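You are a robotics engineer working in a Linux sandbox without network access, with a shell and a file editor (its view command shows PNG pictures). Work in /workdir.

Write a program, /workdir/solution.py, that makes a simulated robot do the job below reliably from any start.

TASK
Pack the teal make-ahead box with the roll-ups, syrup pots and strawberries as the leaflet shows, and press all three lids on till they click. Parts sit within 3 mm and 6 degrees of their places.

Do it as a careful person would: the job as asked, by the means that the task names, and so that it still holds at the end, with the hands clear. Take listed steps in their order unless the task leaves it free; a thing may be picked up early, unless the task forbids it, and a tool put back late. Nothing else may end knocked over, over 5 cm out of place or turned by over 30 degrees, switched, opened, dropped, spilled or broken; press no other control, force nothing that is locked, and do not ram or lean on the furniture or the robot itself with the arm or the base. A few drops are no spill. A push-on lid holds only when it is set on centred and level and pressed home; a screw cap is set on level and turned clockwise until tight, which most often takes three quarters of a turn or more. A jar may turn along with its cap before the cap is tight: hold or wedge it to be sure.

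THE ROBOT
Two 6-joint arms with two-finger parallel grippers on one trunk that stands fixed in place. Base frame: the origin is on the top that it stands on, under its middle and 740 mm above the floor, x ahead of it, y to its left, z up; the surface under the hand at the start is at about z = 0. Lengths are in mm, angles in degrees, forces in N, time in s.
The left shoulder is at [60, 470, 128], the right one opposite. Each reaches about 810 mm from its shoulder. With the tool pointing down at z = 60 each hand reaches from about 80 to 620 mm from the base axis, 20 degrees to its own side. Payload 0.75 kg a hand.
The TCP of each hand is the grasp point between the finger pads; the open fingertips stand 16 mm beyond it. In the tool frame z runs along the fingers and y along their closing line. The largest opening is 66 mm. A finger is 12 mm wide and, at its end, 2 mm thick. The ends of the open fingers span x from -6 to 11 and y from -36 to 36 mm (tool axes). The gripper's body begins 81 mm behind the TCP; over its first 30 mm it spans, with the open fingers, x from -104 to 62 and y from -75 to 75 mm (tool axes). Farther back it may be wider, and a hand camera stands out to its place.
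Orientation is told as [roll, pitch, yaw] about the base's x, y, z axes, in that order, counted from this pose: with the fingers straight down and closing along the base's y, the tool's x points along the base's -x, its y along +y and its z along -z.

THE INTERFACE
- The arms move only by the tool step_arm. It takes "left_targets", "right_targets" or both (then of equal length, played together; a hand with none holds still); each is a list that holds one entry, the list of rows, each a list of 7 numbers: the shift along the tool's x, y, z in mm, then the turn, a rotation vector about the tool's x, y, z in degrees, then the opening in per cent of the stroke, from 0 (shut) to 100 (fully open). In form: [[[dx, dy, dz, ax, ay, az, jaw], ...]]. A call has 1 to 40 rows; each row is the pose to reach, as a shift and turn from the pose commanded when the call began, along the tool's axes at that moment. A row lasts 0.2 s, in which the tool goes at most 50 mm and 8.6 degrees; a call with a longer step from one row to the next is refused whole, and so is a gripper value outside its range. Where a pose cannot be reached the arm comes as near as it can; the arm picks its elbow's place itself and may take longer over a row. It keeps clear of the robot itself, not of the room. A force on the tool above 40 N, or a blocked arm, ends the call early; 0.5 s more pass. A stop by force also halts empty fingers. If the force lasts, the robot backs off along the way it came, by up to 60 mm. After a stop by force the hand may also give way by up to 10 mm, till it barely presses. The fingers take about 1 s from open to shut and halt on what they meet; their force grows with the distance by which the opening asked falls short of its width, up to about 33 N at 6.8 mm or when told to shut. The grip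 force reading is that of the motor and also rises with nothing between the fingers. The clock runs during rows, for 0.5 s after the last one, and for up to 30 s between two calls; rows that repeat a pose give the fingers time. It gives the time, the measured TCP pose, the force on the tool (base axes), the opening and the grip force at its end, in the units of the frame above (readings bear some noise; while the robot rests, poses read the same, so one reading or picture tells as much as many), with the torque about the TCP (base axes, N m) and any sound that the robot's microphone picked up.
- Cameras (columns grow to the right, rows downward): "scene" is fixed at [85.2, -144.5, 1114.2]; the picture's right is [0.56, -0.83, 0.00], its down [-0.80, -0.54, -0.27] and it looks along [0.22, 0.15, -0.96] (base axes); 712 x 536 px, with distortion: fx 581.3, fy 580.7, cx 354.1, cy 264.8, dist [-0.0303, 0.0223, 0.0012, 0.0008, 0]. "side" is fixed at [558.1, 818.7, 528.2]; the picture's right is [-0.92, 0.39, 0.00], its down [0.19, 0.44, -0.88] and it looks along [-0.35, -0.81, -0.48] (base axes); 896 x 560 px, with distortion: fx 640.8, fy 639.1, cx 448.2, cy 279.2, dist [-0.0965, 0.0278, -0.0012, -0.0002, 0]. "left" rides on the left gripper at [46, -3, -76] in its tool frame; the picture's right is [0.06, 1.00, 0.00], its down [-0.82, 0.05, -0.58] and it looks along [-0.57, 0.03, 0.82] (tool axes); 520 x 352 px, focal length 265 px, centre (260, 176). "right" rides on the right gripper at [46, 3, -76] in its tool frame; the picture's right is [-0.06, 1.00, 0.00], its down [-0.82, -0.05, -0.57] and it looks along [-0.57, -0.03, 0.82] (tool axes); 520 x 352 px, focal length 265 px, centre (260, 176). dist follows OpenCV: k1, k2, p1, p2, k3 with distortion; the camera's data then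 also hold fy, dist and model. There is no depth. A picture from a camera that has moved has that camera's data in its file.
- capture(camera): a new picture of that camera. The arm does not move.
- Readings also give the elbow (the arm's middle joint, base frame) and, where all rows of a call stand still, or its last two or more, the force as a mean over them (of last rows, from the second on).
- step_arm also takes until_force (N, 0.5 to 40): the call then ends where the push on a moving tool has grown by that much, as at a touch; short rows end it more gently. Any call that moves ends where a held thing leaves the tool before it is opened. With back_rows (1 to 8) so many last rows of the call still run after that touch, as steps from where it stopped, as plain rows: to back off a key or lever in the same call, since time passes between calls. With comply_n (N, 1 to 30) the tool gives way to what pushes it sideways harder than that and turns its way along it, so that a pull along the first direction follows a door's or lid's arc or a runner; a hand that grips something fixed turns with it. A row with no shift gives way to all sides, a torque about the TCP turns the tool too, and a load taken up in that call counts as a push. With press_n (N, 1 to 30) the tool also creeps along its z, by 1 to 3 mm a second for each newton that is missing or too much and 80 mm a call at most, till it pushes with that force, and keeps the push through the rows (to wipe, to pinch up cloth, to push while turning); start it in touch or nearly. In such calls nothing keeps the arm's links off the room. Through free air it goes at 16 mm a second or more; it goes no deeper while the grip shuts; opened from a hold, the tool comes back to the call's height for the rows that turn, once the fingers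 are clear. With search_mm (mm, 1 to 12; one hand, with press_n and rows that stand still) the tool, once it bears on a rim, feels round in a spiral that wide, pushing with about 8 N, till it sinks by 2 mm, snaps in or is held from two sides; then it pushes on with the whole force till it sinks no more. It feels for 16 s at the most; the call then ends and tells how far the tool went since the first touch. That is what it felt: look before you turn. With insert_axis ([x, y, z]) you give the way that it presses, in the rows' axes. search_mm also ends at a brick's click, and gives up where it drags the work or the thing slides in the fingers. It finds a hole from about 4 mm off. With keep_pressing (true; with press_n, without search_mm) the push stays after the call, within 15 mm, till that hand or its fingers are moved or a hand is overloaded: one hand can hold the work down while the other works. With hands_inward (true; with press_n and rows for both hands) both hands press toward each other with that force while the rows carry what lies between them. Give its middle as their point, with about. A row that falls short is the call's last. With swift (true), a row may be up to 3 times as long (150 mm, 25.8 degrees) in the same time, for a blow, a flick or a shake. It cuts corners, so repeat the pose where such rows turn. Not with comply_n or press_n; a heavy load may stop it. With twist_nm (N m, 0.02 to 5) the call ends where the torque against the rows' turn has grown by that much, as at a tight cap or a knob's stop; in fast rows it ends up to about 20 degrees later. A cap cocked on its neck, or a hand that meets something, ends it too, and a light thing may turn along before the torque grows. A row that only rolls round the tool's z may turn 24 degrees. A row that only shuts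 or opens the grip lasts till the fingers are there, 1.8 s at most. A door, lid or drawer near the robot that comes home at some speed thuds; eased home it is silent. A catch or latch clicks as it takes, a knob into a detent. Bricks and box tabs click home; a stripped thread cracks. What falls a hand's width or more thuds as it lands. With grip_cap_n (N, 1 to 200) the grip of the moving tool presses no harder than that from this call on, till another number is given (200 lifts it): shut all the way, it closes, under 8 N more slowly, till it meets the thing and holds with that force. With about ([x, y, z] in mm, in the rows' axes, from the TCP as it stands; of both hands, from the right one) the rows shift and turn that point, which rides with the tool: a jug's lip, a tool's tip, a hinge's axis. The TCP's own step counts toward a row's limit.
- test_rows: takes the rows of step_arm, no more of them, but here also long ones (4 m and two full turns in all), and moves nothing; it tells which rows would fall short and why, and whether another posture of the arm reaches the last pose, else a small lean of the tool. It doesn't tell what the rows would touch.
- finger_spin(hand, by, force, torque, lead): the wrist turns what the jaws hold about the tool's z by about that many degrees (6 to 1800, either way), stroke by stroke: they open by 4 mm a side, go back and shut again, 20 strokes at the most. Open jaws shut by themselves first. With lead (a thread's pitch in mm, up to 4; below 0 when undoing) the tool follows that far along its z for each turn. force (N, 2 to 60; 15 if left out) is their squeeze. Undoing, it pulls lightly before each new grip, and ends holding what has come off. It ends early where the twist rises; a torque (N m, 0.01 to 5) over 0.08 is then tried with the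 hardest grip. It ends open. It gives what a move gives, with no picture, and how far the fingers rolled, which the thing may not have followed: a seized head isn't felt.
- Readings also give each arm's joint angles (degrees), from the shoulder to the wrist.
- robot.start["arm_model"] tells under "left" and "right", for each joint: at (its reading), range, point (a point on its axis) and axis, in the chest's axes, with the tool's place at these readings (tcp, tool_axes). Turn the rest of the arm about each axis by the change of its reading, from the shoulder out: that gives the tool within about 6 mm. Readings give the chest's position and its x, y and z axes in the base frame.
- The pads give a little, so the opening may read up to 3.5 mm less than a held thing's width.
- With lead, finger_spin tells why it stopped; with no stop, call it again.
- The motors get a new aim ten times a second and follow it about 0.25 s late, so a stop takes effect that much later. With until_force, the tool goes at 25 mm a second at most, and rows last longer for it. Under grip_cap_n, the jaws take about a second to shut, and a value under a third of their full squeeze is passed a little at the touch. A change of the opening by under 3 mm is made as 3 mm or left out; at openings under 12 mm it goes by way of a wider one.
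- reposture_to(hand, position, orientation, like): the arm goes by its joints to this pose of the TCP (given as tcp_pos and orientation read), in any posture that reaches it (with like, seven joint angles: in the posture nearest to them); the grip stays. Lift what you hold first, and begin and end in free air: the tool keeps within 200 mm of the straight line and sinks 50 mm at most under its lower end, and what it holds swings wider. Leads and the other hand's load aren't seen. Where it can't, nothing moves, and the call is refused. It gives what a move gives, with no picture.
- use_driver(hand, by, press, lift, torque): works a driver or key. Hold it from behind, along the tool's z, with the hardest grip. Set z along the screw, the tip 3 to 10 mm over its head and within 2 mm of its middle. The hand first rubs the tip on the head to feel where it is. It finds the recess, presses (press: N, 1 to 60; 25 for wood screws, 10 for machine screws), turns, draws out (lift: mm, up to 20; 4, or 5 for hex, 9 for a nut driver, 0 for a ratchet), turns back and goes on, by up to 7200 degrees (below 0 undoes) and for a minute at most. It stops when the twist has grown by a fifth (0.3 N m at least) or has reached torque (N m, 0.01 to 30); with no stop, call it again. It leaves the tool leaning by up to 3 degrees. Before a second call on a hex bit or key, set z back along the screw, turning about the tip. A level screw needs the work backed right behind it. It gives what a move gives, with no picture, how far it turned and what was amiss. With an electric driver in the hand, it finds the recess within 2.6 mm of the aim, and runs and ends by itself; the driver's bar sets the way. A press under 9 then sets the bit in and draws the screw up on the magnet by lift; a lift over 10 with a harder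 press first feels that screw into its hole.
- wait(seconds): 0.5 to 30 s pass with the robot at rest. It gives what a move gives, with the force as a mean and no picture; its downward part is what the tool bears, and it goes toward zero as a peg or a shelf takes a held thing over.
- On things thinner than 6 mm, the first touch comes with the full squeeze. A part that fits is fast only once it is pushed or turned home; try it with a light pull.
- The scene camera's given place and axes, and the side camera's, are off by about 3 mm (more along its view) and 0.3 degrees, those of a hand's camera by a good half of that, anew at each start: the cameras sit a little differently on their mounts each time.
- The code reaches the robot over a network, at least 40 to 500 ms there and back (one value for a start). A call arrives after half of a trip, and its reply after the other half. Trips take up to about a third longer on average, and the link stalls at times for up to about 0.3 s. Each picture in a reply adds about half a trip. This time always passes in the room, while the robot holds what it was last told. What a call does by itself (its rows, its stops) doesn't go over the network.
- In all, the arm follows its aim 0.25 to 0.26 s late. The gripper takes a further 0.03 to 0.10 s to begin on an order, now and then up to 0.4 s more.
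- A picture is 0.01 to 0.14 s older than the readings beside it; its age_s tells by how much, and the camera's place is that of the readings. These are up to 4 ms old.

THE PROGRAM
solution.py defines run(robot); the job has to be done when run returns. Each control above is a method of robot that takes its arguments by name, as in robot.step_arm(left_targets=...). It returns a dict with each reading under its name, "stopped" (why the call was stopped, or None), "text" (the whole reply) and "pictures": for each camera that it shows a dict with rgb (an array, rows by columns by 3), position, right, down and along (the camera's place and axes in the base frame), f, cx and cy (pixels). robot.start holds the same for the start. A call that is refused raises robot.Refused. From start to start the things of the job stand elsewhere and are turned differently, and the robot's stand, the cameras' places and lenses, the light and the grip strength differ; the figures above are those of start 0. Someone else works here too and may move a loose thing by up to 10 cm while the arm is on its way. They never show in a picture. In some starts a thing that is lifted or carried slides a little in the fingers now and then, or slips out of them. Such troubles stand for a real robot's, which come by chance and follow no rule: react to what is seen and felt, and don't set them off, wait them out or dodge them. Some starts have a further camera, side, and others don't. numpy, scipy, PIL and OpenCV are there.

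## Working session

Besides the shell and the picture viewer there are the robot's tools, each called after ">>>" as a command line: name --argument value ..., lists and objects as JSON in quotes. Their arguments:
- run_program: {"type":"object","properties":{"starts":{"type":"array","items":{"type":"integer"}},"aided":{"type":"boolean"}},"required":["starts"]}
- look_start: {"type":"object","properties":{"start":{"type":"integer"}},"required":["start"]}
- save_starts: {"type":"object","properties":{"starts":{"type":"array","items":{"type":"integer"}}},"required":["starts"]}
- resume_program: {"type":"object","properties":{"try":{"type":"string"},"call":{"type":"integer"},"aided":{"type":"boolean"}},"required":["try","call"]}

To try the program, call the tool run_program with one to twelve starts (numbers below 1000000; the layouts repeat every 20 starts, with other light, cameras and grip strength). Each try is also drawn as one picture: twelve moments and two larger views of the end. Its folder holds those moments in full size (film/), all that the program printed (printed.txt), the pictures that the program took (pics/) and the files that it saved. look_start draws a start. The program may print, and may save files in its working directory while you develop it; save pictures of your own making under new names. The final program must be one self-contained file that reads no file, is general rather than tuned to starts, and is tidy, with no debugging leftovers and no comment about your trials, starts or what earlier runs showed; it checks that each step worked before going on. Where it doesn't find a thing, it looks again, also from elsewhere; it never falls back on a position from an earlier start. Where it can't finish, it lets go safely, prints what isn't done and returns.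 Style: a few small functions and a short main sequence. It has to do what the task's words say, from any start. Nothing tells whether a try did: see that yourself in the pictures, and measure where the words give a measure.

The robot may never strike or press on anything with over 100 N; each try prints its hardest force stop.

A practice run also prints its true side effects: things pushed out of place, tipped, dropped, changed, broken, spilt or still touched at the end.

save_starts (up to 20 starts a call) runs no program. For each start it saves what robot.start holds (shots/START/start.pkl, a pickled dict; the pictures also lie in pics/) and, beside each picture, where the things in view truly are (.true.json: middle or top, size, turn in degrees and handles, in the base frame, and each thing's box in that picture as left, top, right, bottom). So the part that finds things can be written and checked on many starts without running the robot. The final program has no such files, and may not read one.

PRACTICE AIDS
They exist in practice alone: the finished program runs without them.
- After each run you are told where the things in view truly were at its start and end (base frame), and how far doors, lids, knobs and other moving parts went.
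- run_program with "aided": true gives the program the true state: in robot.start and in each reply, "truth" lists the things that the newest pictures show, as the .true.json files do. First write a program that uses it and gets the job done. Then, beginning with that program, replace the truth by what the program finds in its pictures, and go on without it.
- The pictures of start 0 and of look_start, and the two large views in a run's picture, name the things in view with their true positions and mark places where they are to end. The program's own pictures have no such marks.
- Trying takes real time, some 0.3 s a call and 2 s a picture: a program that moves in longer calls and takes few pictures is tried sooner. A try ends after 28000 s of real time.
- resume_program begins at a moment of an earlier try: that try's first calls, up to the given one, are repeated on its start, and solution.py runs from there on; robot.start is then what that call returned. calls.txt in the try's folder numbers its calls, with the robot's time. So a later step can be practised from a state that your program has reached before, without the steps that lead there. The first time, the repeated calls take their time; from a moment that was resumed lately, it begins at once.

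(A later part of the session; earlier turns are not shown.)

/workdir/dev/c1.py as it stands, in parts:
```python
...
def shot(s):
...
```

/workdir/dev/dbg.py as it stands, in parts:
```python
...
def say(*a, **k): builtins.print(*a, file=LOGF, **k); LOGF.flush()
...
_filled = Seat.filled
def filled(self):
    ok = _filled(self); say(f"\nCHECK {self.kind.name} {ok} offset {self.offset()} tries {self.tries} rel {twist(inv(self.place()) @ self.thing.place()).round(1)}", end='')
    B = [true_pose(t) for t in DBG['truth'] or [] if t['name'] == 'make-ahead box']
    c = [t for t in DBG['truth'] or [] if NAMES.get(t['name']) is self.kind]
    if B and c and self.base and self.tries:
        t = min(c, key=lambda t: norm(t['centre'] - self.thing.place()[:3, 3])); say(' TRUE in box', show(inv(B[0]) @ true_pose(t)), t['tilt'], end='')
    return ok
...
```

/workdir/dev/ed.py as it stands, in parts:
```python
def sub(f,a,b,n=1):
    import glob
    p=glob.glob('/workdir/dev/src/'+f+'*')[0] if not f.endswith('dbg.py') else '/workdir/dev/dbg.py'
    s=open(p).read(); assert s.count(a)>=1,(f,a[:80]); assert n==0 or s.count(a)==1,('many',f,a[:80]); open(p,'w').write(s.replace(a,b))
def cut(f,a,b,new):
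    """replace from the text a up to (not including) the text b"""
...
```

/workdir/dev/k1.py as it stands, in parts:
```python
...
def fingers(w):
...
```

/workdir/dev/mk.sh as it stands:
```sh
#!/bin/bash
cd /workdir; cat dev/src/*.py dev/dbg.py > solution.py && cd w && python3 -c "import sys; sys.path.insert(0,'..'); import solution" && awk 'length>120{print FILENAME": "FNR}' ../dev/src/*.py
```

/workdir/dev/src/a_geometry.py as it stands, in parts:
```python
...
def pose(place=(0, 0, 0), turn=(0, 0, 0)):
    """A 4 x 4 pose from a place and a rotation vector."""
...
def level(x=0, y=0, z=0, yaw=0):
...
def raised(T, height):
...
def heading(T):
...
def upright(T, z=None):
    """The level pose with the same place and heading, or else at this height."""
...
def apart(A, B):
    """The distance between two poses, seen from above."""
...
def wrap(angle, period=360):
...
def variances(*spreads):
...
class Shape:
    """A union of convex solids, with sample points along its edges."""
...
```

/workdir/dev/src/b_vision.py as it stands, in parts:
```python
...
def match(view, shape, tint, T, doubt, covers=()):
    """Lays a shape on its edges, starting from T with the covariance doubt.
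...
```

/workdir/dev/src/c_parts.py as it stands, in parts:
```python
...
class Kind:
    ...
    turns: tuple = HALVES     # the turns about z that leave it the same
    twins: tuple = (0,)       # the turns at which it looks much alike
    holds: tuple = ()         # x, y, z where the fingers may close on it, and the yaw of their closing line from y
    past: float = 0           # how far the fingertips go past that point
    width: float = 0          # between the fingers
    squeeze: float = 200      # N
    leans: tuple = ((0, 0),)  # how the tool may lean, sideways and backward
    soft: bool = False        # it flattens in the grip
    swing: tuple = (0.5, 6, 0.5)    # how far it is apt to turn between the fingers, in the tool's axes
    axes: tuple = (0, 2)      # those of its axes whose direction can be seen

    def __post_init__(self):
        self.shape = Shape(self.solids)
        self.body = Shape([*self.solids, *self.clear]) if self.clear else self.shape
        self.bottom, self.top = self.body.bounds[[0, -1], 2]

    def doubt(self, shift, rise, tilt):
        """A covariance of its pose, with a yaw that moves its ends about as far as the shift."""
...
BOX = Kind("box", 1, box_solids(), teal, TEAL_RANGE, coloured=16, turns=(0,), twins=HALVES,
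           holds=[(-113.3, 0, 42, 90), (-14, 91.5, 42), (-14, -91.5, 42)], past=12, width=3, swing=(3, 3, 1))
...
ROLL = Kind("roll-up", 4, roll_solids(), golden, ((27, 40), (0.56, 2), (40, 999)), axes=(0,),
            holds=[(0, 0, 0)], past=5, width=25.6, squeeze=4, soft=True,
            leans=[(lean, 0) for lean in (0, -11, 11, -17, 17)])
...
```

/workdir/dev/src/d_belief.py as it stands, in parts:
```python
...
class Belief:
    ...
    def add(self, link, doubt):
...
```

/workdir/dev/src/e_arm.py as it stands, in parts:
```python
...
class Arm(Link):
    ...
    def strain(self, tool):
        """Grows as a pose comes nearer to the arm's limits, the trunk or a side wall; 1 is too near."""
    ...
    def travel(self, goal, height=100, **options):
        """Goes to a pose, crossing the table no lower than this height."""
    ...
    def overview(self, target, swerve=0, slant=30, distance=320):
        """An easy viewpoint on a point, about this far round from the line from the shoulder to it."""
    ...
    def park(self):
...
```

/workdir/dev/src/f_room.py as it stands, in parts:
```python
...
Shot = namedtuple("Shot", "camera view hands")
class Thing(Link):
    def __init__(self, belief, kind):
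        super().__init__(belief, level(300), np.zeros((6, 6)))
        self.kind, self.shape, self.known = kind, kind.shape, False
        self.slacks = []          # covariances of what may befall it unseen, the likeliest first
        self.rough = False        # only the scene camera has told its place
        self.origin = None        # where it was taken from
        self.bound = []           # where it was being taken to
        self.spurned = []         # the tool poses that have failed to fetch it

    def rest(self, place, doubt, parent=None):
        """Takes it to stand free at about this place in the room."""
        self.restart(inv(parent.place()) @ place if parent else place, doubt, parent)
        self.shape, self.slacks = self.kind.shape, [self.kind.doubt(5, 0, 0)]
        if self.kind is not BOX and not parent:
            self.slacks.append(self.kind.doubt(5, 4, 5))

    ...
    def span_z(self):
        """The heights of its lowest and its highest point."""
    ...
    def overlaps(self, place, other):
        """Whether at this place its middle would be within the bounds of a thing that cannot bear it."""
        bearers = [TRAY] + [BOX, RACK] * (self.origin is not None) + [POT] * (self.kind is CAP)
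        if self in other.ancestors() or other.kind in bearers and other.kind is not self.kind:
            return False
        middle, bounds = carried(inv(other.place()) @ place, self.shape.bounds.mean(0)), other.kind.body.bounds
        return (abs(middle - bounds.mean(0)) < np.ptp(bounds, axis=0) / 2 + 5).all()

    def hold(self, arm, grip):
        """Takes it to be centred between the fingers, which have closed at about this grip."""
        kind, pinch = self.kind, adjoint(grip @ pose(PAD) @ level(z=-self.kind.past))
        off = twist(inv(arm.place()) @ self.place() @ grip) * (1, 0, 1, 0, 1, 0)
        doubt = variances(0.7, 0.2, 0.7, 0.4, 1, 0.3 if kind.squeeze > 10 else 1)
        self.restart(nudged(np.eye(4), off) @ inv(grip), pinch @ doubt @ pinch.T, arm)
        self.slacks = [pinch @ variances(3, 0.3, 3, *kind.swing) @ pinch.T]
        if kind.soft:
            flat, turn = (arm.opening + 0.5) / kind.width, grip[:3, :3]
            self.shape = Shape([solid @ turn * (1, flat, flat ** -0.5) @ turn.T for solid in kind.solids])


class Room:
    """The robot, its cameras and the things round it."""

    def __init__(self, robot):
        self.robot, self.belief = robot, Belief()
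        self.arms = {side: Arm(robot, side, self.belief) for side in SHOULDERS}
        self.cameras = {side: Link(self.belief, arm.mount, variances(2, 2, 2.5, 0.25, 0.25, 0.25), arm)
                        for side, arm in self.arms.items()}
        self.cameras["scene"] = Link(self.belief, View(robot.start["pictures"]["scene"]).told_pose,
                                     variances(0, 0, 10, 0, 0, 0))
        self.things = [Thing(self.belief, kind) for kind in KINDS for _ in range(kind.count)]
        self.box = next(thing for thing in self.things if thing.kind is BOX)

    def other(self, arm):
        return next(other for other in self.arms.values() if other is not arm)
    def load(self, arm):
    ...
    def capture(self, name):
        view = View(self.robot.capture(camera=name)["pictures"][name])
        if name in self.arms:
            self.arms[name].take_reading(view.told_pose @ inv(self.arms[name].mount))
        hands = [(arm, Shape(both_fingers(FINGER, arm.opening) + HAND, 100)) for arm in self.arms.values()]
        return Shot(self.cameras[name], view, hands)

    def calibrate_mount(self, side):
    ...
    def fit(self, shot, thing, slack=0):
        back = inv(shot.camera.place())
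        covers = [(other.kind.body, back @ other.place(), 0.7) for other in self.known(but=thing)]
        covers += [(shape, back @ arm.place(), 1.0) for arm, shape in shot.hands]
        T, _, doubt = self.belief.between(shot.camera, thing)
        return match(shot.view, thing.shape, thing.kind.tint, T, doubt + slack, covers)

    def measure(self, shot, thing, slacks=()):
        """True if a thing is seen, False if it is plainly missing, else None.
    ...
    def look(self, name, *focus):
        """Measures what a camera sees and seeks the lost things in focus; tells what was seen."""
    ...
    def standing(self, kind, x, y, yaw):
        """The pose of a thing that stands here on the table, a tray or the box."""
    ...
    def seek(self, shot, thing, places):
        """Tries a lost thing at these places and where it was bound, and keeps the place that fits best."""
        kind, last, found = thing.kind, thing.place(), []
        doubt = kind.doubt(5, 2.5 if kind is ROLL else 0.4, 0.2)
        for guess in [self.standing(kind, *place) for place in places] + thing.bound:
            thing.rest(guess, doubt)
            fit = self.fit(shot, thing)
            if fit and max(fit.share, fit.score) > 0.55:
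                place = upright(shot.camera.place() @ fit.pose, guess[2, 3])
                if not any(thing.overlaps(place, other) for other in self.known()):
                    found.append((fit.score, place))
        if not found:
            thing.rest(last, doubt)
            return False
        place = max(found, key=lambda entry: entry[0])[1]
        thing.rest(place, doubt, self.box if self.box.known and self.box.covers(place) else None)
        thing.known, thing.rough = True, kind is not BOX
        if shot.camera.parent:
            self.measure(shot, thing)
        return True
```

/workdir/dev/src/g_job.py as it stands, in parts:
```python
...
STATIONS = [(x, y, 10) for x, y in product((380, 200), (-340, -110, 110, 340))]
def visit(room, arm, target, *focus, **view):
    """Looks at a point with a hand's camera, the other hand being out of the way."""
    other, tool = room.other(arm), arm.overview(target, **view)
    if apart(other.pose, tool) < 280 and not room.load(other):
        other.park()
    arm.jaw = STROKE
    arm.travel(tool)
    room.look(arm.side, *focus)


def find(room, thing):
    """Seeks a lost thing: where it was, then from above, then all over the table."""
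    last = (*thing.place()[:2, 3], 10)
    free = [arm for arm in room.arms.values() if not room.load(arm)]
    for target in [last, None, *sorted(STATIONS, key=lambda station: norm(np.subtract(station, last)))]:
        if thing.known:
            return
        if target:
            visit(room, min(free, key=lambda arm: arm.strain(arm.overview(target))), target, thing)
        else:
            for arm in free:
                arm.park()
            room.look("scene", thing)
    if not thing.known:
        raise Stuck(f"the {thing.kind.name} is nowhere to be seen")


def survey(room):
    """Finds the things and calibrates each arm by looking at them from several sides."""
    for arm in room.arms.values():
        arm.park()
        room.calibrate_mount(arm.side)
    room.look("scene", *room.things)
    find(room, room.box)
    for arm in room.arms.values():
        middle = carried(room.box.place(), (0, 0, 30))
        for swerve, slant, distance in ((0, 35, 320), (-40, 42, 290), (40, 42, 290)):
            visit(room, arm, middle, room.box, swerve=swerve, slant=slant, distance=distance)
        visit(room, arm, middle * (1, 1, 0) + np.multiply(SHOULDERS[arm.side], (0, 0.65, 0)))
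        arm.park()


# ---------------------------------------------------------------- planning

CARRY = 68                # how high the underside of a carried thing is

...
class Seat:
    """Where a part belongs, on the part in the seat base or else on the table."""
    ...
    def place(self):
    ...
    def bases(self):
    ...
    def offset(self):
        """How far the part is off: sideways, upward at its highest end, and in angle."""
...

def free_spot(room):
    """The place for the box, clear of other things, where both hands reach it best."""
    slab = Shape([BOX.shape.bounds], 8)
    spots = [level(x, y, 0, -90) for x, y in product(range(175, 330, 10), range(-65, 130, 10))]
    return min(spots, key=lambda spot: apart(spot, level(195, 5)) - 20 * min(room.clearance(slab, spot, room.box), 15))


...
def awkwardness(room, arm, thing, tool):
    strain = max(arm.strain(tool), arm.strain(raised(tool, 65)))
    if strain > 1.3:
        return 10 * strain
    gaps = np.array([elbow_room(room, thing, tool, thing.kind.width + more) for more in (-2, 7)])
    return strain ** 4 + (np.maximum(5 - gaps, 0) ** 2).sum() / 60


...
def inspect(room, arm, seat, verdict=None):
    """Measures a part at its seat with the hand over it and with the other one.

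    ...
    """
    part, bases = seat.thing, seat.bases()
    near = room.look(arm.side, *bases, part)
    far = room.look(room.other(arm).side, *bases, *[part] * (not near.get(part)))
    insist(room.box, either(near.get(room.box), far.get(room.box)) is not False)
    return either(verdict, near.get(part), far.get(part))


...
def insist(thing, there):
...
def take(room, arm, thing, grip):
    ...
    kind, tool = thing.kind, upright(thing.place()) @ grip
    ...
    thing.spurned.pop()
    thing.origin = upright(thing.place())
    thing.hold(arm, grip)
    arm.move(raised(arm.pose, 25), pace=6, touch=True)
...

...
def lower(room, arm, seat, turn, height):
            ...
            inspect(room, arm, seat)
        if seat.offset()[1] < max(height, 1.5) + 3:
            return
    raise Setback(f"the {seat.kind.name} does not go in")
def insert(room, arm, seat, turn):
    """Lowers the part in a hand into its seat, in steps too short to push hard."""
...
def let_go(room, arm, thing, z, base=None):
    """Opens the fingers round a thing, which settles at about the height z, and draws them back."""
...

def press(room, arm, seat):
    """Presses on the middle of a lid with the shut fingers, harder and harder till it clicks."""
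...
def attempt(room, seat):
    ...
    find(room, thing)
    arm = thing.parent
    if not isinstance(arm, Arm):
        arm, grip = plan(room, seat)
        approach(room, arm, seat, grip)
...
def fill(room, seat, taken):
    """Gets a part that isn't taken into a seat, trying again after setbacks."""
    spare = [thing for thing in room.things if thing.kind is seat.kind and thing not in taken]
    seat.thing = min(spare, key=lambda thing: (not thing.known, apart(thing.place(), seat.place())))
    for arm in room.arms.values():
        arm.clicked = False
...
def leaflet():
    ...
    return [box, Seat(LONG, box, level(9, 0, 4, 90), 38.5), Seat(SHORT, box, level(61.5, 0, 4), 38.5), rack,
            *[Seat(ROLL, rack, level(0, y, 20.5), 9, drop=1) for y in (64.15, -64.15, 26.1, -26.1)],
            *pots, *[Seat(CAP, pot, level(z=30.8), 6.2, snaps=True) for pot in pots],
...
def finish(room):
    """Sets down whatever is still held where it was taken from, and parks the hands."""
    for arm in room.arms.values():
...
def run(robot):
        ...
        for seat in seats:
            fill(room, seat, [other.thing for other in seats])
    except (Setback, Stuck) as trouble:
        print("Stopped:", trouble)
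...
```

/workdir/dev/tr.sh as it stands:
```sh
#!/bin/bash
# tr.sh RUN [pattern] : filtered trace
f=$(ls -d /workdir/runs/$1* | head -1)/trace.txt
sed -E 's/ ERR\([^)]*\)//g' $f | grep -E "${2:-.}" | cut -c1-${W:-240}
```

```bash
cd /workdir && cat dev/ed.py && cat > /tmp/e1.py <<'EOF'
import sys; sys.path.insert(0,'/workdir/dev'); from ed import *
sub('c_', "swing: tuple = (0.5, 6, 0.5)    # how far", "swing: tuple = (0.3, 2.5, 0.3)  # how far")
sub('c_', "holds=[(0, 0, 0)], past=5, width=25.6", "holds=[(-12, 0, 0)], past=5, width=25.6")
sub('f_', "self.kind, self.shape, self.known = kind, kind.shape, False", "self.kind, self.known = kind, False")
sub('f_', "self.shape, self.slacks = self.kind.shape, [self.kind.doubt(5, 0, 0)]", "self.slacks = [self.kind.doubt(5, 0, 0)]")
sub('f_', "place, self.shape.bounds.mean(0)), other.kind.body.bounds", "place, self.kind.shape.bounds.mean(0)), other.kind.body.bounds")
cut('f_', "        self.slacks = [pinch @", "\n\nclass Room", '''        self.slacks = [pinch @ variances(4.5, 0.3, 5.5, *np.multiply(kind.swing, k)) @ pinch.T for k in (1, 3)]

    def held(self):
        return isinstance(self.parent, Arm)

    def shape(self):
        """Its shape, flattened if it is soft and between the fingers."""
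        if not (self.kind.soft and self.held()):
            return self.kind.shape
        flat, turn = np.clip(self.parent.opening / self.kind.width, 0.7, 1), self.pose[:3, :3]
        return Shape([solid @ turn.T * (1, flat, flat ** -0.5) @ turn for solid in self.kind.solids])
''')
sub('f_', "match(shot.view, thing.shape, thing.kind.tint", "match(shot.view, thing.shape(), thing.kind.tint")
sub('f_', '''        return Shot(self.cameras[name], view, hands)
''', '''        self.shots[name] = Shot(self.cameras[name], view, hands)
        return self.shots[name]
''')
sub('f_', '''        self.box = next(thing for thing in self.things if thing.kind is BOX)
''', '''        self.box = next(thing for thing in self.things if thing.kind is BOX)
        self.shots = {}           # the newest of each camera
''')
sub('f_', '''        for guess in [self.standing(kind, *place) for place in places] + thing.bound:
''', '''        if thing is self.box and thing.origin is not None:
            places = [place for place in places if abs(wrap(place[2] - heading(last))) < 90]
        for guess in [self.standing(kind, *place) for place in places] + thing.bound:
''')
sub('g_', "CARRY = 68  ", "CARRY = 80  ")
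sub('g_', "arm.strain(raised(tool, 65))", "arm.strain(raised(tool, CARRY))")
cut('g_', "    part, bases = seat.thing, seat.bases()\n", "    insist(room.box, either", '''    part, bases = seat.thing, seat.bases()
    near = room.look(arm.side, *bases, part)
    far = room.look(room.other(arm).side, *bases, *[part] * (part.held() or not near.get(part)))
    if part.held():
        room.measure(room.shots[arm.side], part)
''')
cut('g_', '''    last = (*thing.place()[:2, 3], 10)''', "    if not thing.known:\n        raise Stuck", '''    for arm in room.arms.values():
        if room.load(arm) and not thing.known and not room.look(room.other(arm).side, thing)[thing]:
            put_back(room, arm)
    last = (*thing.place()[:2, 3], 10)
    for target in [last, None, *sorted(STATIONS, key=lambda station: norm(np.subtract(station, last)))]:
        if thing.known:
            return
        if target:
            visit(room, min(room.arms.values(), key=lambda arm: arm.strain(arm.overview(target))), target, thing)
        else:
            for arm in room.arms.values():
                arm.park()
            room.look("scene", thing)
''')
sub('g_', "if apart(other.pose, tool) < 280 and not room.load(other):", "if apart(other.pose, tool) < 280:")
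sub('g_', "    thing.origin = upright(thing.place())\n", "    if thing.origin is None or not thing.parent:\n        thing.origin = upright(thing.place())\n")
sub('g_', "        if seat.offset()[1] < max(height, 1.5) + 3:\n", "        if not seat.base or seat.offset()[1] < max(height, 1.5) + 1.5 + 1.5 * seat.tries:\n")
sub('g_', '''def press(room, arm, seat):''', '''def put_back(room, arm):
    """Sets what a hand holds down where it was taken from."""
    thing = room.load(arm)
    height = arm.pose[2, 3] + CARRY - thing.span_z()[0]
    arm.travel(thing.origin @ inv(thing.pose), height, pace=10, touch=True)
    let_go(room, arm, thing, thing.origin[2, 3])


def press(room, arm, seat):''')
cut('g_', '''    """Sets down whatever is still held''', "            arm.park()\n        except", '''    """Sets down whatever is still held, and parks the hands."""
    for arm in room.arms.values():
        try:
            if room.load(arm):
                put_back(room, arm)
''')
sub('g_', "    arm = thing.parent\n    if not isinstance(arm, Arm):\n", "    arm = thing.parent\n    if not thing.held():\n")
sub('g_', "level(0, y, 20.5), 9, drop=1)", "level(0, y, 20.5), 9, drop=3, play=2.2)")
EOF
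python3 /tmp/e1.py && dev/mk.sh
```

```text
def sub(f,a,b,n=1):
    import glob
    p=glob.glob('/workdir/dev/src/'+f+'*')[0] if not f.endswith('dbg.py') else '/workdir/dev/dbg.py'
    s=open(p).read(); assert s.count(a)>=1,(f,a[:80]); assert n==0 or s.count(a)==1,('many',f,a[:80]); open(p,'w').write(s.replace(a,b))
def cut(f,a,b,new):
    """replace from the text a up to (not including) the text b"""
    import glob
    p=glob.glob('/workdir/dev/src/'+f+'*')[0]; s=open(p).read(); i=s.index(a); j=s.index(b,i) if b else len(s); open(p,'w').write(s[:i]+new+s[j:])
```

```bash
cd /workdir && cat > /tmp/e2.py <<'EOF'
import sys; sys.path.insert(0,'/workdir/dev'); from ed import *
cut('g_', "    def filled(self):", "\n\ndef free_spot", '''    def filled(self, margin=0):
        return (self.offset() < np.add((self.play, 3.5, 4.5), np.multiply((0.2, 0, 0.3), self.tries)) + margin).all()

    def upset(self):
        """Whether a part that lies loose in it has been nudged since."""
        return self.done and self.drop > 0 and not self.filled(0.5)
''')
sub('g_', '''    seat.thing = min(spare, key=lambda thing: (not thing.known, apart(thing.place(), seat.place())))
''', '''    seat.thing = seat.thing or min(spare, key=lambda thing: (not thing.known, apart(thing.place(), seat.place())))
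    seat.done = False
''')
sub('g_', '''            fill(room, seat, [other.thing for other in seats])
''', '''            for due in [*filter(Seat.upset, seats), seat]:
                fill(room, due, [other.thing for other in seats])
''')
sub('dbg.py', '''def filled(self):
    ok = _filled(self); say(''', '''def filled(self, margin=0):
    ok = _filled(self, margin)
    if margin and ok: return ok
    say(''')
EOF
python3 /tmp/e2.py && dev/mk.sh
```

```text
(no output)
```

>>> run_program --starts '[11,13,17,3]' --aided true

```text
start 11: the program ran to its end; ended at 853 s after 582 calls; force stops 0; side effects: none; picture: runs/024_start11/film.png
truly, at the start (base frame, mm): make-ahead box middle [372.0, -2.0, 28.0], turned -97.0 degrees; long divider middle [283.0, -260.0, 27.0], turned -90.0 degrees; short divider middle [243.0, -225.0, 27.0], turned -90.0 degrees; roll-up rack middle [405.0, 398.0, 24.0], turned -89.0 degrees; french toast roll-up middle [481.0, 245.0, 22.0], turned -89.0 degrees; french toast roll-up middle [425.0, 244.0, 22.0], turned -89.0 degrees; french toast roll-up middle [369.0, 243.0, 22.0], turned -89.0 degrees; french toast roll-up middle [313.0, 242.0, 22.0], turned -89.0 degrees; syrup pot middle [254.0, 426.0, 21.0], turned -89.0 degrees; garnish strawberry middle [250.0, 275.0, 21.0], turned -89.0 degrees; syrup pot middle [275.0, 364.0, 21.0], turned -61.0 degrees; garnish strawberry middle [251.0, 201.0, 21.0], turned -89.0 degrees; syrup pot lid middle [59.0, -339.0, 5.0], turned 138.0 degrees; syrup pot lid middle [266.0, -430.0, 9.0], turned -121.0 degrees; make-ahead box lid middle [415.0, -315.0, 18.0], turned -90.0 degrees; roll-up tray middle [361.0, 313.0, 9.0], turned -89.0 degrees
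truly, at the end (base frame, mm): make-ahead box middle [191.0, 8.0, 28.0], turned -90.0 degrees; long divider middle [191.0, 0.0, 27.0], turned 0.0 degrees; short divider middle [191.0, -52.0, 27.0], turned -89.0 degrees; roll-up rack middle [190.0, 62.0, 24.0], turned -90.0 degrees; french toast roll-up middle [215.0, 63.0, 21.0], turned -90.0 degrees; french toast roll-up middle [163.0, 63.0, 21.0], turned -90.0 degrees; french toast roll-up middle [254.0, 63.0, 21.0], turned -91.0 degrees; french toast roll-up middle [125.0, 63.0, 21.0], turned -90.0 degrees; syrup pot middle [145.0, -74.0, 21.0], turned -147.0 degrees; garnish strawberry middle [145.0, -28.0, 20.0], turned 4.0 degrees; syrup pot middle [239.0, -74.0, 21.0], turned 0.0 degrees; garnish strawberry middle [238.0, -28.0, 20.0], turned 4.0 degrees; syrup pot lid middle [239.0, -74.0, 35.0], turned 170.0 degrees; syrup pot lid middle [145.0, -74.0, 35.0], turned -62.0 degrees; make-ahead box lid middle [191.0, 8.0, 63.0], turned -90.0 degrees; box lid tray middle [365.0, -315.0, 8.0], turned -90.0 degrees
The box is packed and its three lids have clicked.

start 13: the program ran to its end; ended at 941 s after 599 calls; force stops 0; side effects: none; picture: runs/024_start13/film.png
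truly, at the start (base frame, mm): make-ahead box middle [271.0, -3.0, 28.0], turned 164.0 degrees; long divider middle [283.0, -260.0, 27.0], turned -90.0 degrees; short divider middle [243.0, -225.0, 27.0], turned -90.0 degrees; roll-up rack middle [410.0, 380.0, 24.0], turned -90.0 degrees; french toast roll-up middle [484.0, 225.0, 22.0], turned -90.0 degrees; french toast roll-up middle [428.0, 225.0, 22.0], turned -90.0 degrees; french toast roll-up middle [372.0, 225.0, 22.0], turned -90.0 degrees; french toast roll-up middle [316.0, 225.0, 22.0], turned -90.0 degrees; syrup pot middle [260.0, 410.0, 21.0], turned -90.0 degrees; garnish strawberry middle [253.0, 260.0, 21.0], turned -90.0 degrees; syrup pot middle [260.0, 335.0, 21.0], turned -90.0 degrees; garnish strawberry middle [253.0, 185.0, 21.0], turned -90.0 degrees; syrup pot lid middle [99.0, -278.0, 5.0], turned -92.0 degrees; syrup pot lid middle [267.0, -443.0, 9.0], turned -103.0 degrees; make-ahead box lid middle [415.0, -315.0, 18.0], turned -90.0 degrees; roll-up tray middle [365.0, 295.0, 9.0], turned -90.0 degrees
truly, at the end (base frame, mm): make-ahead box middle [189.0, 24.0, 28.0], turned -91.0 degrees; long divider middle [188.0, 16.0, 27.0], turned -1.0 degrees; short divider middle [188.0, -36.0, 27.0], turned -91.0 degrees; roll-up rack middle [191.0, 78.0, 24.0], turned -91.0 degrees; french toast roll-up middle [217.0, 76.0, 21.0], turned -90.0 degrees; french toast roll-up middle [165.0, 78.0, 21.0], turned -91.0 degrees; french toast roll-up middle [255.0, 76.0, 21.0], turned -91.0 degrees; french toast roll-up middle [126.0, 78.0, 21.0], turned -91.0 degrees; syrup pot middle [141.0, -57.0, 21.0], turned -151.0 degrees; garnish strawberry middle [253.0, 263.0, 21.0], turned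 -91.0 degrees; syrup pot middle [235.0, -60.0, 21.0], turned -46.0 degrees; garnish strawberry middle [230.0, -3.0, 20.0], turned -2.0 degrees; syrup pot lid middle [235.0, -60.0, 36.0], turned -71.0 degrees; syrup pot lid middle [141.0, -57.0, 35.0], turned -77.0 degrees; make-ahead box lid middle [415.0, -315.0, 18.0], turned -90.0 degrees; box lid tray middle [365.0, -315.0, 8.0], turned -90.0 degrees
Setback: stopped in row 7 (left hand): the held thing left the tool; the commanded pose is now the measured one
Setback: the pot lid is not where it was
Setback: stopped in row 4 (right hand): the held thing left the tool; the commanded pose is now the measured one
Setback: the fingers do not get round the strawberry
Setback: stopped in row 5 (right hand): the held thing left the tool; the commanded pose is now the measured one
Setback: the fingers do not get round the strawberry
Setback: stopped in row 7 (right hand): the force on the tool changed by as much as was asked; the commanded pose now lies on the row's line, as far along as the tool got
Setback: the fingers do not get round the strawberry
Setback: stopped in row 8 (right hand): the force on the tool changed by as much as was asked; the commanded pose now lies on the row's line, as far along as the tool got
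Setback: the fingers do not get round the strawberry
Setback: the fingers do not get round the strawberry
Stopped: the strawberry could not be put in place
Not done: strawberry, strawberry, box lid

start 17: the program ran to its end; ended at 894 s after 536 calls; force stops 0; side effects: none; picture: runs/024_start17/film.png
truly, at the start (base frame, mm): make-ahead box middle [348.0, -4.0, 28.0], turned -1.0 degrees; long divider middle [205.0, -293.0, 23.0], turned 92.0 degrees; short divider middle [243.0, -225.0, 27.0], turned -90.0 degrees; roll-up rack middle [410.0, 380.0, 24.0], turned -90.0 degrees; french toast roll-up middle [484.0, 225.0, 22.0], turned -90.0 degrees; french toast roll-up middle [428.0, 225.0, 22.0], turned -90.0 degrees; french toast roll-up middle [372.0, 225.0, 22.0], turned -90.0 degrees; french toast roll-up middle [316.0, 225.0, 22.0], turned -90.0 degrees; syrup pot middle [260.0, 410.0, 21.0], turned -90.0 degrees; garnish strawberry middle [253.0, 260.0, 21.0], turned -90.0 degrees; syrup pot middle [260.0, 335.0, 21.0], turned -90.0 degrees; garnish strawberry middle [253.0, 185.0, 21.0], turned -90.0 degrees; syrup pot lid middle [100.0, -339.0, 5.0], turned -159.0 degrees; syrup pot lid middle [255.0, -425.0, 9.0], turned -90.0 degrees; make-ahead box lid middle [415.0, -315.0, 18.0], turned -90.0 degrees; roll-up tray middle [365.0, 295.0, 9.0], turned -90.0 degrees
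truly, at the end (base frame, mm): make-ahead box middle [194.0, 8.0, 28.0], turned -90.0 degrees; long divider middle [194.0, 0.0, 27.0], turned -180.0 degrees; short divider middle [195.0, -53.0, 27.0], turned -90.0 degrees; roll-up rack middle [193.0, 61.0, 24.0], turned -90.0 degrees; french toast roll-up middle [219.0, 59.0, 21.0], turned -90.0 degrees; french toast roll-up middle [167.0, 60.0, 21.0], turned -90.0 degrees; french toast roll-up middle [257.0, 60.0, 21.0], turned -90.0 degrees; french toast roll-up middle [129.0, 61.0, 21.0], turned -90.0 degrees; syrup pot middle [148.0, -76.0, 21.0], turned -146.0 degrees; garnish strawberry middle [148.0, -30.0, 20.0], turned 3.0 degrees; syrup pot middle [242.0, -75.0, 21.0], turned -14.0 degrees; garnish strawberry middle [241.0, -30.0, 20.0], turned 4.0 degrees; syrup pot lid middle [242.0, -76.0, 36.0], turned -129.0 degrees; syrup pot lid middle [148.0, -75.0, 36.0], turned -29.0 degrees; make-ahead box lid middle [194.0, 8.0, 63.0], turned -90.0 degrees; box lid tray middle [365.0, -315.0, 8.0], turned -90.0 degrees
Setback: the syrup pot is not where it was
The box is packed and its three lids have clicked.

start 3: the program ran to its end; ended at 1012 s after 576 calls; force stops 0; side effects: none; picture: runs/024_start3/film.png
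truly, at the start (base frame, mm): make-ahead box middle [363.0, -5.0, 28.0], turned -92.0 degrees; long divider middle [283.0, -260.0, 27.0], turned -90.0 degrees; short divider middle [243.0, -225.0, 27.0], turned -90.0 degrees; roll-up rack middle [410.0, 380.0, 24.0], turned -90.0 degrees; french toast roll-up middle [484.0, 225.0, 22.0], turned -90.0 degrees; french toast roll-up middle [428.0, 225.0, 22.0], turned -90.0 degrees; french toast roll-up middle [372.0, 225.0, 22.0], turned -90.0 degrees; french toast roll-up middle [316.0, 225.0, 22.0], turned -90.0 degrees; syrup pot middle [239.0, 432.0, 21.0], turned -100.0 degrees; garnish strawberry middle [253.0, 260.0, 21.0], turned -90.0 degrees; syrup pot middle [260.0, 335.0, 21.0], turned -90.0 degrees; garnish strawberry middle [253.0, 185.0, 21.0], turned -90.0 degrees; syrup pot lid middle [139.0, -303.0, 5.0], turned 36.0 degrees; syrup pot lid middle [255.0, -425.0, 9.0], turned -90.0 degrees; make-ahead box lid middle [415.0, -315.0, 18.0], turned -90.0 degrees; roll-up tray middle [365.0, 295.0, 9.0], turned -90.0 degrees
truly, at the end (base frame, mm): make-ahead box middle [192.0, -7.0, 28.0], turned -90.0 degrees; long divider middle [192.0, -15.0, 27.0], turned 180.0 degrees; short divider middle [192.0, -67.0, 27.0], turned -90.0 degrees; roll-up rack middle [192.0, 49.0, 24.0], turned -90.0 degrees; french toast roll-up middle [217.0, 48.0, 21.0], turned -90.0 degrees; french toast roll-up middle [167.0, 46.0, 21.0], turned -90.0 degrees; french toast roll-up middle [257.0, 48.0, 21.0], turned -90.0 degrees; french toast roll-up middle [127.0, 49.0, 21.0], turned -90.0 degrees; syrup pot middle [146.0, -89.0, 21.0], turned 5.0 degrees; garnish strawberry middle [146.0, -44.0, 20.0], turned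 2.0 degrees; syrup pot middle [239.0, -90.0, 21.0], turned -31.0 degrees; garnish strawberry middle [238.0, -44.0, 20.0], turned 1.0 degrees; syrup pot lid middle [239.0, -90.0, 36.0], turned 81.0 degrees; syrup pot lid middle [146.0, -88.0, 36.0], turned -31.0 degrees; make-ahead box lid middle [192.0, -7.0, 62.0], turned -90.0 degrees; box lid tray middle [365.0, -315.0, 8.0], turned -90.0 degrees
Setback: the rack is not where it was
Setback: the syrup pot does not go in
The box is packed and its three lids have clicked.
```

```bash
cd /workdir; python3 dev/sum.py 024; W=200 dev/tr.sh 024_start13 'PRINT|^-- fill' | tail -20
```

```text
== 024_start11 ['#582', 't=853']
   #167 rack False offset [2.43 1.07 0.31] tries 1 rel [ -2.4   0.1   0.9   0.2  -0.1 179.7] TRUE in box (-56.0 -1.0 4.0 | 0.0 tilt 0.0) 0
== 024_start13 ['#599', 't=941']
   #140 rack / carry : Setback: stopped in row 7 (left hand): the held thing left the tool; the commanded pose is now the measured one
   #148 rack False offset [382.12   0.82   0.47] tries 1 rel [-319.1  210.2    0.6   -0.2   -0.1  179.6] TRUE in box (-371.0 212.0 4.0 | -1.0 tilt 0.0) 0
   #385 pot lid / take : Setback: the pot lid is not where it was
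   #491 strawberry False offset [3.72 0.36 0.71] tries 1 rel [-1.5 -3.4  0.3  0.2  0.   0.7] TRUE in box (41.0 47.0 4.3 | 92.0 tilt 0.0) 0
   #499 strawberry / take : Setback: stopped in row 4 (right hand): the held thing left the tool; the commanded pose is now the measured one
   #507 strawberry False offset [2.66 1.34 7.62] tries 1 rel [ 0.6 -2.6  1.3 -0.   0.   7.6] TRUE in box (40.0 48.0 4.3 | 97.0 tilt 0.0) 0
   #513 strawberry / take : Setback: the fingers do not get round the strawberry
   #517 strawberry False offset [4.18 1.22 1.51] tries 1 rel [-1.5 -3.9  1.2 -0.  -0.   1.5] TRUE in box (41.0 46.0 4.3 | 92.0 tilt 0.0) 0
   #527 strawberry / carry : Setback: stopped in row 5 (right hand): the held thing left the tool; the commanded pose is now the measured one
   #536 strawberry False offset [10.89  1.32 16.16] tries 2 rel [ -6.3   8.9   1.3  -0.   -0.  -16.2] TRUE in box (27.0 41.0 4.3 | 89.0 tilt 0.0) 39
   #542 strawberry / take : Setback: the fingers do not get round the strawberry
   #547 strawberry False offset [10.39  1.39 12.7 ] tries 2 rel [ -6.7   8.    1.4   0.   -0.  -12.7] TRUE in box (27.0 41.0 4.3 | 89.0 tilt 0.0) 39
   #553 strawberry / take : Setback: stopped in row 7 (right hand): the force on the tool changed by as much as was asked; the commanded pose now lies o
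   #558 strawberry False offset [10.87  1.29 16.66] tries 2 rel [ -6.4   8.8   1.3   0.   -0.1 -16.7] TRUE in box (27.0 41.0 4.3 | 89.0 tilt 0.0) 39
   #564 strawberry / take : Setback: the fingers do not get round the strawberry
   #569 strawberry False offset [10.68  1.16 15.68] tries 2 rel [ -6.5   8.5   1.1   0.   -0.1 -15.7] TRUE in box (27.0 41.0 4.3 | 89.0 tilt 0.0) 39
   #575 strawberry / take : Setback: stopped in row 8 (right hand): the force on the tool changed by as much as was asked; the commanded pose now lies o
   #580 strawberry False offset [10.54  1.13 13.81] tries 2 rel [ -6.5   8.3   1.1   0.   -0.1 -13.8] TRUE in box (27.0 41.0 4.3 | 89.0 tilt 0.0) 39
   #586 strawberry / take : Setback: the fingers do not get round the strawberry
   #590 strawberry False offset [10.64  1.13 14.88] tries 2 rel [ -6.4   8.5   1.1  -0.   -0.2 -14.9] TRUE in box (26.0 41.0 4.3 | 89.0 tilt 0.0) 39
   #596 strawberry / take : Setback: the fingers do not get round the strawberry
   #597 strawberry / recover : Stopped: the strawberry could not be put in place
   #599 strawberry / recover : Not done: strawberry, strawberry, box lid
== 024_start17 ['#536', 't=894']
   #302 syrup pot / approach : Setback: the syrup pot is not where it was
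== 024_start3 ['#576', 't=1011']
   #130 rack / approach : Setback: the rack is not where it was
   #341 syrup pot / insert : Setback: the syrup pot does not go in
-- fill roll-up
-- fill roll-up
-- fill roll-up
-- fill syrup pot
-- fill syrup pot
-- fill pot lid
PRINT Setback: the pot lid is not where it was
-- fill pot lid
-- fill strawberry
PRINT Setback: stopped in row 4 (right hand): the held thing left the tool; the commanded pose is now the measured one
PRINT Setback: the fingers do not get round the strawberry
PRINT Setback: stopped in row 5 (right hand): the held thing left the tool; the commanded pose is now the measured one
PRINT Setback: the fingers do not get round the strawberry
PRINT Setback: stopped in row 7 (right hand): the force on the tool changed by as much as was asked; the commanded pose now lies on the row's line, as far along as the tool got
PRINT Setback: the fingers do not get round the strawberry
PRINT Setback: stopped in row 8 (right hand): the force on the tool changed by as much as was asked; the commanded pose now lies on the row's line, as far along as the tool got
PRINT Setback: the fingers do not get round the strawberry
PRINT Setback: the fingers do not get round the strawberry
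PRINT Stopped: the strawberry could not be put in place
PRINT Not done: strawberry, strawberry, box lid
```

```bash
cd /workdir && W=210 dev/seg.sh 024_start13 462 528
```

```text
LOOK 175 #462 left: strawberry <0.99/0.99/0 0.99/0.99/0>
CHECK strawberry False offset [214.3 1.43 89.78] tries 0 rel [ 8.8 214.1 1.4 0. 0. -89.8]
-- take strawberry left
 #463 t=717 l (255.7 180.6 95.7 | 179.3 tilt 0.1) o59.9 F[-0.1, -0.3, 1.7] g0.1
 #464 t=720 l (255.7 181.0 60.1 | 179.5 tilt 0.2) o59.9 F[0.7, -0.6, 0.7] g0.0 miss [-0.1 -1.3 0.8]
LOOK 176 #465 left: strawberry <0.99/0.99/1 0.99/0.99/0>
 #466 t=722 l (256.1 183.2 27.8 | 179.8 tilt 0.2) o59.9 F[0.5, -0.2, 1.2] g0.2 miss [ 0.2 0.8 -0.1]
 #467 t=725 l (255.7 183.8 26.1 | 179.8 tilt 0.2) o40.5 F[0.2, 0.2, 3.3] g4.7 {'grip_cap_n': 5}
 #468 t=727 l (255.5 184.7 50.0 | 179.9 tilt 0.3) o40.5 F[-0.4, -0.5, -1.5] g4.8 miss [-0.2 0.9 -1.1]
LOOK 177 #469 left: strawberry <0.90/0.90/4 0.96/0.96/1> d[-0.1 0.2 -1.3 -0.1 0. -0.1]
-- carry strawberry left
 #470 t=729 l (254.9 185.8 101.6 | 179.8 tilt 0.4) o40.5 F[-0.1, -0.5, -1.5] g4.5 miss [-0.7 1. -1.7]
 #471 t=733 l (243.3 -27.7 102.3 | -90.5 tilt 0.3) o40.5 F[-1.5, 3.9, -0.5] g5.0 miss [ 1.3 1.4 -1. ]
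LOOK 178 #472 left: box <0.71/0.72/2 0.70/0.76/1>; strawberry <0.84/0.84/1 0.93/0.93/0>
LOOK 179 #473 right: box <0.84/0.76/1 0.83/0.76/0>; strawberry <0.68/0.68/0 0.68/0.68/0>
 #474 t=737 l (243.2 -29.3 50.1 | -90.0 tilt 0.7) o40.5 F[0.3, -0.2, 1.4] g4.8 miss [ 1.4 -0.7 0.9]
 #475 t=738 l (241.2 -28.7 39.8 | -90.0 tilt 0.3) o40.5 F[-0.2, 0.3, 1.1] g5.2 miss [-0.6 -0.1 0.6]
LOOK 180 #476 left: box <1.00/0.75/1 1.00/0.87/0>; strawberry <0.94/0.94/0 0.96/0.96/0>
LOOK 181 #477 right: box <0.84/0.76/1 0.83/0.75/0>; strawberry <0.85/0.85/0 0.92/0.92/0>
-- insert strawberry left
 #478 t=740 l (241.5 -28.5 37.4 | -90.3 tilt 0.1) o40.5 F[0.0, 0.4, 0.2] g5.1 miss [-0.2 0.1 0.1]
 #479 t=742 l (241.7 -28.9 29.4 | -90.4 tilt 0.1) o40.5 F[-0.3, 1.4, 1.1] g4.7 miss [-0. -0.3 0.1]
LOOK 182 #480 left: box <1.00/0.81/0 1.00/0.85/0>; strawberry <0.80/0.80/0 0.94/0.94/1> d[-0.2 1.6 -1.4 0. 0.1 -0.1]
LOOK 183 #481 right: box <0.84/0.76/1 0.80/0.72/1>; strawberry <0.63/0.63/1 0.76/0.76/0>
 #482 t=744 l (240.7 -28.5 29.2 | -90.3 tilt 0.3) o40.5 F[-0.3, 1.4, -1.4] g4.6 miss [-1.2 1.6 -1.3]
 #483 t=745 l (241.9 -32.3 33.3 | -90.0 tilt 0.5) o40.5 F[-0.2, 1.2, -0.3] g4.3 miss [ 0.1 -2.3 2.8]
 #484 t=746 l (242.6 -31.2 31.9 | -90.0 tilt 0.5) o40.5 F[0.7, -2.3, 0.3] g4.4 miss [ 0.7 -1.1 1.4]
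-- let_go strawberry box left
 #485 t=747 l (239.3 -31.7 31.0 | -90.1 tilt 0.4) o46.4 F[0.9, -2.0, 1.8] g0.0
 #486 t=750 l (238.3 -31.0 95.8 | -90.1 tilt 0.3) o46.4 F[0.4, -1.8, -2.3] g0.1 miss [-0.7 0.3 -0.2]
-- approach strawberry right
 #488 t=760 l (314.7 163.1 209.4 | 70.2 tilt 32.0) o66.1 F[2.6, -2.1, 0.6] g0.0 miss [-0.8 0. -1.8]
 #489 t=762 r (238.1 -64.1 137.9 | -90.5 tilt 0.4) o65.9 F[-1.7, -2.5, -0.1] g0.0 miss [-0.4 0.7 0. ]
LOOK 184 #490 right: box <0.77/0.78/2 0.89/0.84/1>; strawberry <0.87/0.87/2 0.90/0.90/0> d[ 0.9 -1.3 -0.1 0.2 0.1 0.3]
 #491 t=764 r (241.0 -32.4 95.8 | -90.4 tilt 0.2) o65.9 F[-0.5, -2.1, -0.3] g0.0 miss [ 1.1 -1.1 -0.2]
LOOK 185 #492 right: box <0.78/0.78/1 0.78/0.78/0>; strawberry <0.89/0.89/1 0.88/0.88/0>
LOOK 186 #493 left: box <0.78/0.76/2 0.78/0.77/1>
CHECK strawberry False offset [3.72 0.36 0.71] tries 1 rel [-1.5 -3.4 0.3 0.2 0. 0.7] TRUE in box (41.0 47.0 4.3 | 92.0 tilt 0.0) 0
-- take strawberry right
 #494 t=768 r (241.3 -31.3 95.7 | -90.8 tilt 0.2) o48.1 F[-1.3, -1.7, 0.6] g0.1
 #495 t=770 r (240.2 -32.0 57.2 | -90.3 tilt 0.2) o48.1 F[0.7, -0.6, 0.9] g0.0 miss [ 0.2 -0.2 -1.1]
LOOK 187 #496 right: strawberry <0.96/0.96/1 0.93/0.93/0>
 #497 t=773 r (238.5 -30.8 29.1 | -89.4 tilt 0.1) o47.9 F[-0.4, -0.7, 5.9] g0.0 miss [-1.6 1.1 2.1]
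 #498 t=775 r (235.8 -30.0 29.1 | -88.7 tilt 0.1) o41.0 F[-2.8, -3.4, 6.3] g3.3 {'grip_cap_n': 5}
 #499 t=777 r (237.3 -28.4 51.5 | -88.6 tilt 0.5) o18.9 F[-1.2, -0.4, 0.6] g0.1 stopped in row 4 (right hand): the held thing left the tool
PRINT Setback: stopped in row 4 (right hand): the held thing left the tool
-- recover
 #500 t=778 r (237.1 -28.4 51.8 | -88.6 tilt 0.4) o0.0 F[-1.5, -1.6, 1.5] g15.5
 #501 t=779 r (237.1 -28.4 51.9 | -88.6 tilt 0.4) o7.9 F[0.2, -1.6, 0.4] g0.0
 #502 t=781 r (240.4 -34.1 110.7 | -89.3 tilt 0.8) o7.9 F[0.7, -0.1, -1.6] g0.1
 #503 t=783 r (202.0 -131.8 216.1 | -112.4 tilt 6.9) o65.7 F[0.3, 2.1, -0.1] g0.1 miss [ 1.3 -0.8 -1.8]
LOOK 188 #504 right: strawberry d[-0. 0. 0. -0. -0. 1.9]; SOUGHT strawberry (242.1 -34.7 5.5 | 6.7 tilt 0.0)
-- approach strawberry right
 #505 t=787 r (246.1 -67.0 140.2 | -83.5 tilt 0.2) o65.7 F[-1.5, -2.8, -1.1] g0.0 miss [ 0.2 -0.5 0.8]
LOOK 189 #506 right: box <0.86/0.76/7 0.86/0.76/3>; strawberry <0.83/0.83/0 0.83/0.83/0>
 #507 t=789 r (241.8 -30.8 95.3 | -82.6 tilt 0.3) o65.7 F[-1.8, -2.8, -0.1] g0.0 miss [ 0. 0.4 -0.7]
LOOK 190 #508 right: box <0.79/0.74/4 0.83/0.80/0>; strawberry <0.89/0.89/0 0.89/0.89/0>
LOOK 191 #509 left: box <0.79/0.76/2 0.76/0.76/1>
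CHECK strawberry False offset [2.66 1.34 7.62] tries 1 rel [ 0.6 -2.6 1.3 -0. 0. 7.6] TRUE in box (40.0 48.0 4.3 | 97.0 tilt 0.0) 0
-- take strawberry right
 #510 t=792 r (241.6 -29.3 95.2 | -82.6 tilt 0.1) o46.6 F[-0.4, -1.2, -0.1] g0.1
 #511 t=794 r (241.4 -30.3 59.4 | -83.1 tilt 0.3) o46.6 F[0.3, 0.4, 1.0] g0.1 miss [-0.5 0.8 0.1]
LOOK 192 #512 right: strawberry <0.94/0.94/1 0.92/0.92/0>
 #513 t=797 r (238.7 -28.4 30.2 | -82.8 tilt 0.3) o46.3 F[-2.9, 0.3, 5.6] g0.0 miss [-3.2 2.8 2.5]
PRINT Setback: the fingers do not get round the strawberry
-- recover
 #514 t=799 r (245.5 -39.5 82.1 | -83.9 tilt 1.9) o46.6 F[-0.6, 1.0, -1.3] g0.0
-- approach strawberry right
 #515 t=801 r (246.3 -67.0 137.7 | -83.2 tilt 0.6) o65.7 F[2.3, 3.0, -0.6] g0.0 miss [ 0.2 -1. -1.4]
LOOK 193 #516 right: box <0.88/0.78/7 0.91/0.78/1>; strawberry <0.43/0.43/5 0.90/0.90/0> d[-2. -0.7 0. 0. -0. -5.7]
 #517 t=803 r (239.7 -32.2 95.0 | -88.4 tilt 0.2) o65.7 F[-0.7, -2.8, 1.1] g0.0 miss [-0.5 -0. -1. ]
LOOK 194 #518 right: box <0.69/0.71/2 0.83/0.79/1>; strawberry <0.93/0.93/0 0.93/0.93/0>
LOOK 195 #519 left: box <0.79/0.76/2 0.76/0.77/1>
CHECK strawberry False offset [4.18 1.22 1.51] tries 1 rel [-1.5 -3.9 1.2 -0. -0. 1.5] TRUE in box (41.0 46.0 4.3 | 92.0 tilt 0.0) 0
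-- take strawberry right
 #520 t=806 r (240.5 -30.9 94.6 | -88.6 tilt 0.0) o49.7 F[-0.7, -3.3, -0.1] g0.1
 #521 t=808 r (240.3 -32.3 59.0 | -89.3 tilt 0.2) o49.7 F[0.9, 0.2, 2.1] g0.0 miss [ 0.3 0.1 -0.1]
LOOK 196 #522 right: strawberry <0.96/0.96/1 0.94/0.94/0>
 #523 t=811 r (238.0 -31.4 29.6 | -88.7 tilt 0.3) o49.3 F[-1.5, -1.7, 4.1] g0.1 miss [-1.9 1. 1.9]
 #524 t=813 r (236.0 -30.5 29.2 | -87.8 tilt 0.3) o40.7 F[-0.6, -1.7, 9.5] g3.9 {'grip_cap_n': 5}
 #525 t=815 r (236.1 -28.9 54.6 | -87.6 tilt 0.3) o40.5 F[-0.8, 1.5, -2.2] g3.6 miss [0.1 1.6 0.3]
LOOK 197 #526 right: strawberry <0.94/0.94/2 0.96/0.96/1>
-- carry strawberry right
 #527 t=818 r (236.1 -27.4 95.0 | -87.6 tilt 0.1) o21.2 F[0.9, 0.9, -0.5] g0.0 stopped in row 5 (right hand): the held thing left the tool
PRINT Setback: stopped in row 5 (right hand): the held thing left the tool
-- recover
 #528 t=818 r (235.9 -27.3 95.0 | -87.6 tilt 0.2) o1.1 F[-0.1, -0.9, 0.5] g0.2
```

```bash
cd /workdir && cat dev/slide3.py; python3 dev/slide3.py 024 | tail -30
```

```text
import sys; a=sys.argv[1:]; sys.argv=['x']; exec(open('/workdir/dev/lv.py').read().split("if __name__")[0])
TN={'box':'make-ahead box','rack':'roll-up rack','roll-up':'french toast roll-up','pot lid':'syrup pot lid','strawberry':'garnish strawberry','box lid':'make-ahead box lid'}
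S={}
for pat in a:
  for f in sorted(glob.glob(f'/workdir/runs/{pat}*/log.pkl')):
    run=f.split('/')[-2]; cur=None
    for n,l in looks(run).items():
        h=[(i,t) for i,t in enumerate(l['things']) if t[2]]
        if not h: cur=None; continue
        i,(name,P,side,_)=h[0]; k=KIND[name]; tr=[u for u in l['truth'] or [] if u['name']==TN.get(name,name)]; A=l['arms'][side][0]
        if cur is None: cur=dict(cnt=0,first=inv(A)@P)
        cur['cnt']+=1
        B=[u for u in l['truth'] or [] if u['name']=='make-ahead box']; b=[t for t in l['things'] if t[0]=='box']
        if cur['cnt']!=5 or not tr or not B or name=='box': continue
        e=b[0][1][:3,3]+(0,0,28)-B[0]['centre']; mid=(0,0,(k.top+k.bottom)/2); u=min(tr,key=lambda u:norm(u['centre']-carried(P,mid)))
        G=[inv(level(yaw=t)@g) for g in k.grips() for t in k.turns]; nom=min(G,key=lambda g:norm(twist(inv(g)@cur['first'])))
        d=carried(inv(A),u['centre']+e)-carried(nom,mid); bel=carried(inv(A)@P,mid)-carried(nom,mid); f1=carried(cur['first'],mid)-carried(nom,mid)
        S.setdefault(name,[]).append((*d,*(bel-d)))
        if d[2]>3.3 or abs(d[0])>2.5 or abs(bel-d).max()>2.5: print(run,n,name,'true',d.round(1),'tilt',u['tilt'],'believed',bel.round(1),'first',f1.round(1))
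for k,v in S.items(): v=np.array(v); v=v[abs(v).max(1)<14]; print(k,len(v),'true med',np.median(v[:,:3],0),'belief err mean',v[:,3:].mean(0),'std',v[:,3:].std(0))
024_start11 94 roll-up true [-2.6 -0.7  0.2] tilt 11 believed [-1.5  0.2  3.6] first [-2.2  0.1 -1.4]
024_start11 107 roll-up true [-2.9 -1.4  0. ] tilt 6 believed [-2.2  0.1 -1.4] first [-2.1  0.1 -1.5]
024_start11 159 pot lid true [-3.8  0.5 -0.7] tilt 3 believed [-3.2  0.1 -1.5] first [-1.3  0.1 -0.8]
024_start17 29 long divider true [8.5 1.7 2.8] tilt 1 believed [9.  0.3 1.4] first [ 1.5  0.  -0.2]
024_start17 55 rack true [ 2.7 -1.   1. ] tilt 1 believed [ 1.6 -0.1  0.5] first [ 1.6 -0.   0.3]
024_start17 136 syrup pot true [1.3 0.  5.1] tilt 1 believed [-0.1 -0.2  3.7] first [-0.2 -0.1 -0.2]
024_start3 58 rack true [ 2.8 -0.1 -0.1] tilt 1 believed [ 0.6  0.2 -0.7] first [ 0.6  0.1 -1. ]
024_start3 97 roll-up true [-3.  -0.7  1.1] tilt 9 believed [ 0.7  0.3 -2.1] first [-1.9  0.2 -1.3]
024_start3 110 roll-up true [-2.1 -0.5 -1.3] tilt 8 believed [ 0.9  0.3 -3.7] first [-1.1  0.1 -2.4]
024_start3 125 syrup pot true [-3.  -0.6 -0.2] tilt 1 believed [ 0.3 -0.1 -1.6] first [ 0.1 -0.1 -1.4]
long divider 4 true med [ 1.2   0.09 -0.54] belief err mean [ 0.02 -0.2  -0.41] std [0.77 0.8  0.76]
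short divider 4 true med [-0.59 -0.32  0.21] belief err mean [ 1.    0.36 -0.59] std [0.16 0.55 0.37]
rack 5 true med [ 1.28 -0.08  0.71] belief err mean [-1.08  0.33 -0.62] std [0.65 0.44 0.52]
roll-up 16 true med [-1.13 -0.65  0.11] belief err mean [ 0.93  0.64 -1.28] std [1.02 0.56 1.36]
syrup pot 8 true med [-0.47  0.    0.6 ] belief err mean [ 0.59  0.03 -1.25] std [1.67 0.35 0.38]
pot lid 8 true med [-1.03 -0.62  0.03] belief err mean [ 0.85  0.58 -0.77] std [0.34 0.74 0.29]
strawberry 7 true med [ 0.71 -0.23 -0.41] belief err mean [ 0.07  0.17 -0.58] std [0.51 0.83 0.34]
box lid 3 true med [ 0.27 -0.44  0.11] belief err mean [-0.73  0.33 -0.94] std [0.22 0.41 0.47]
```

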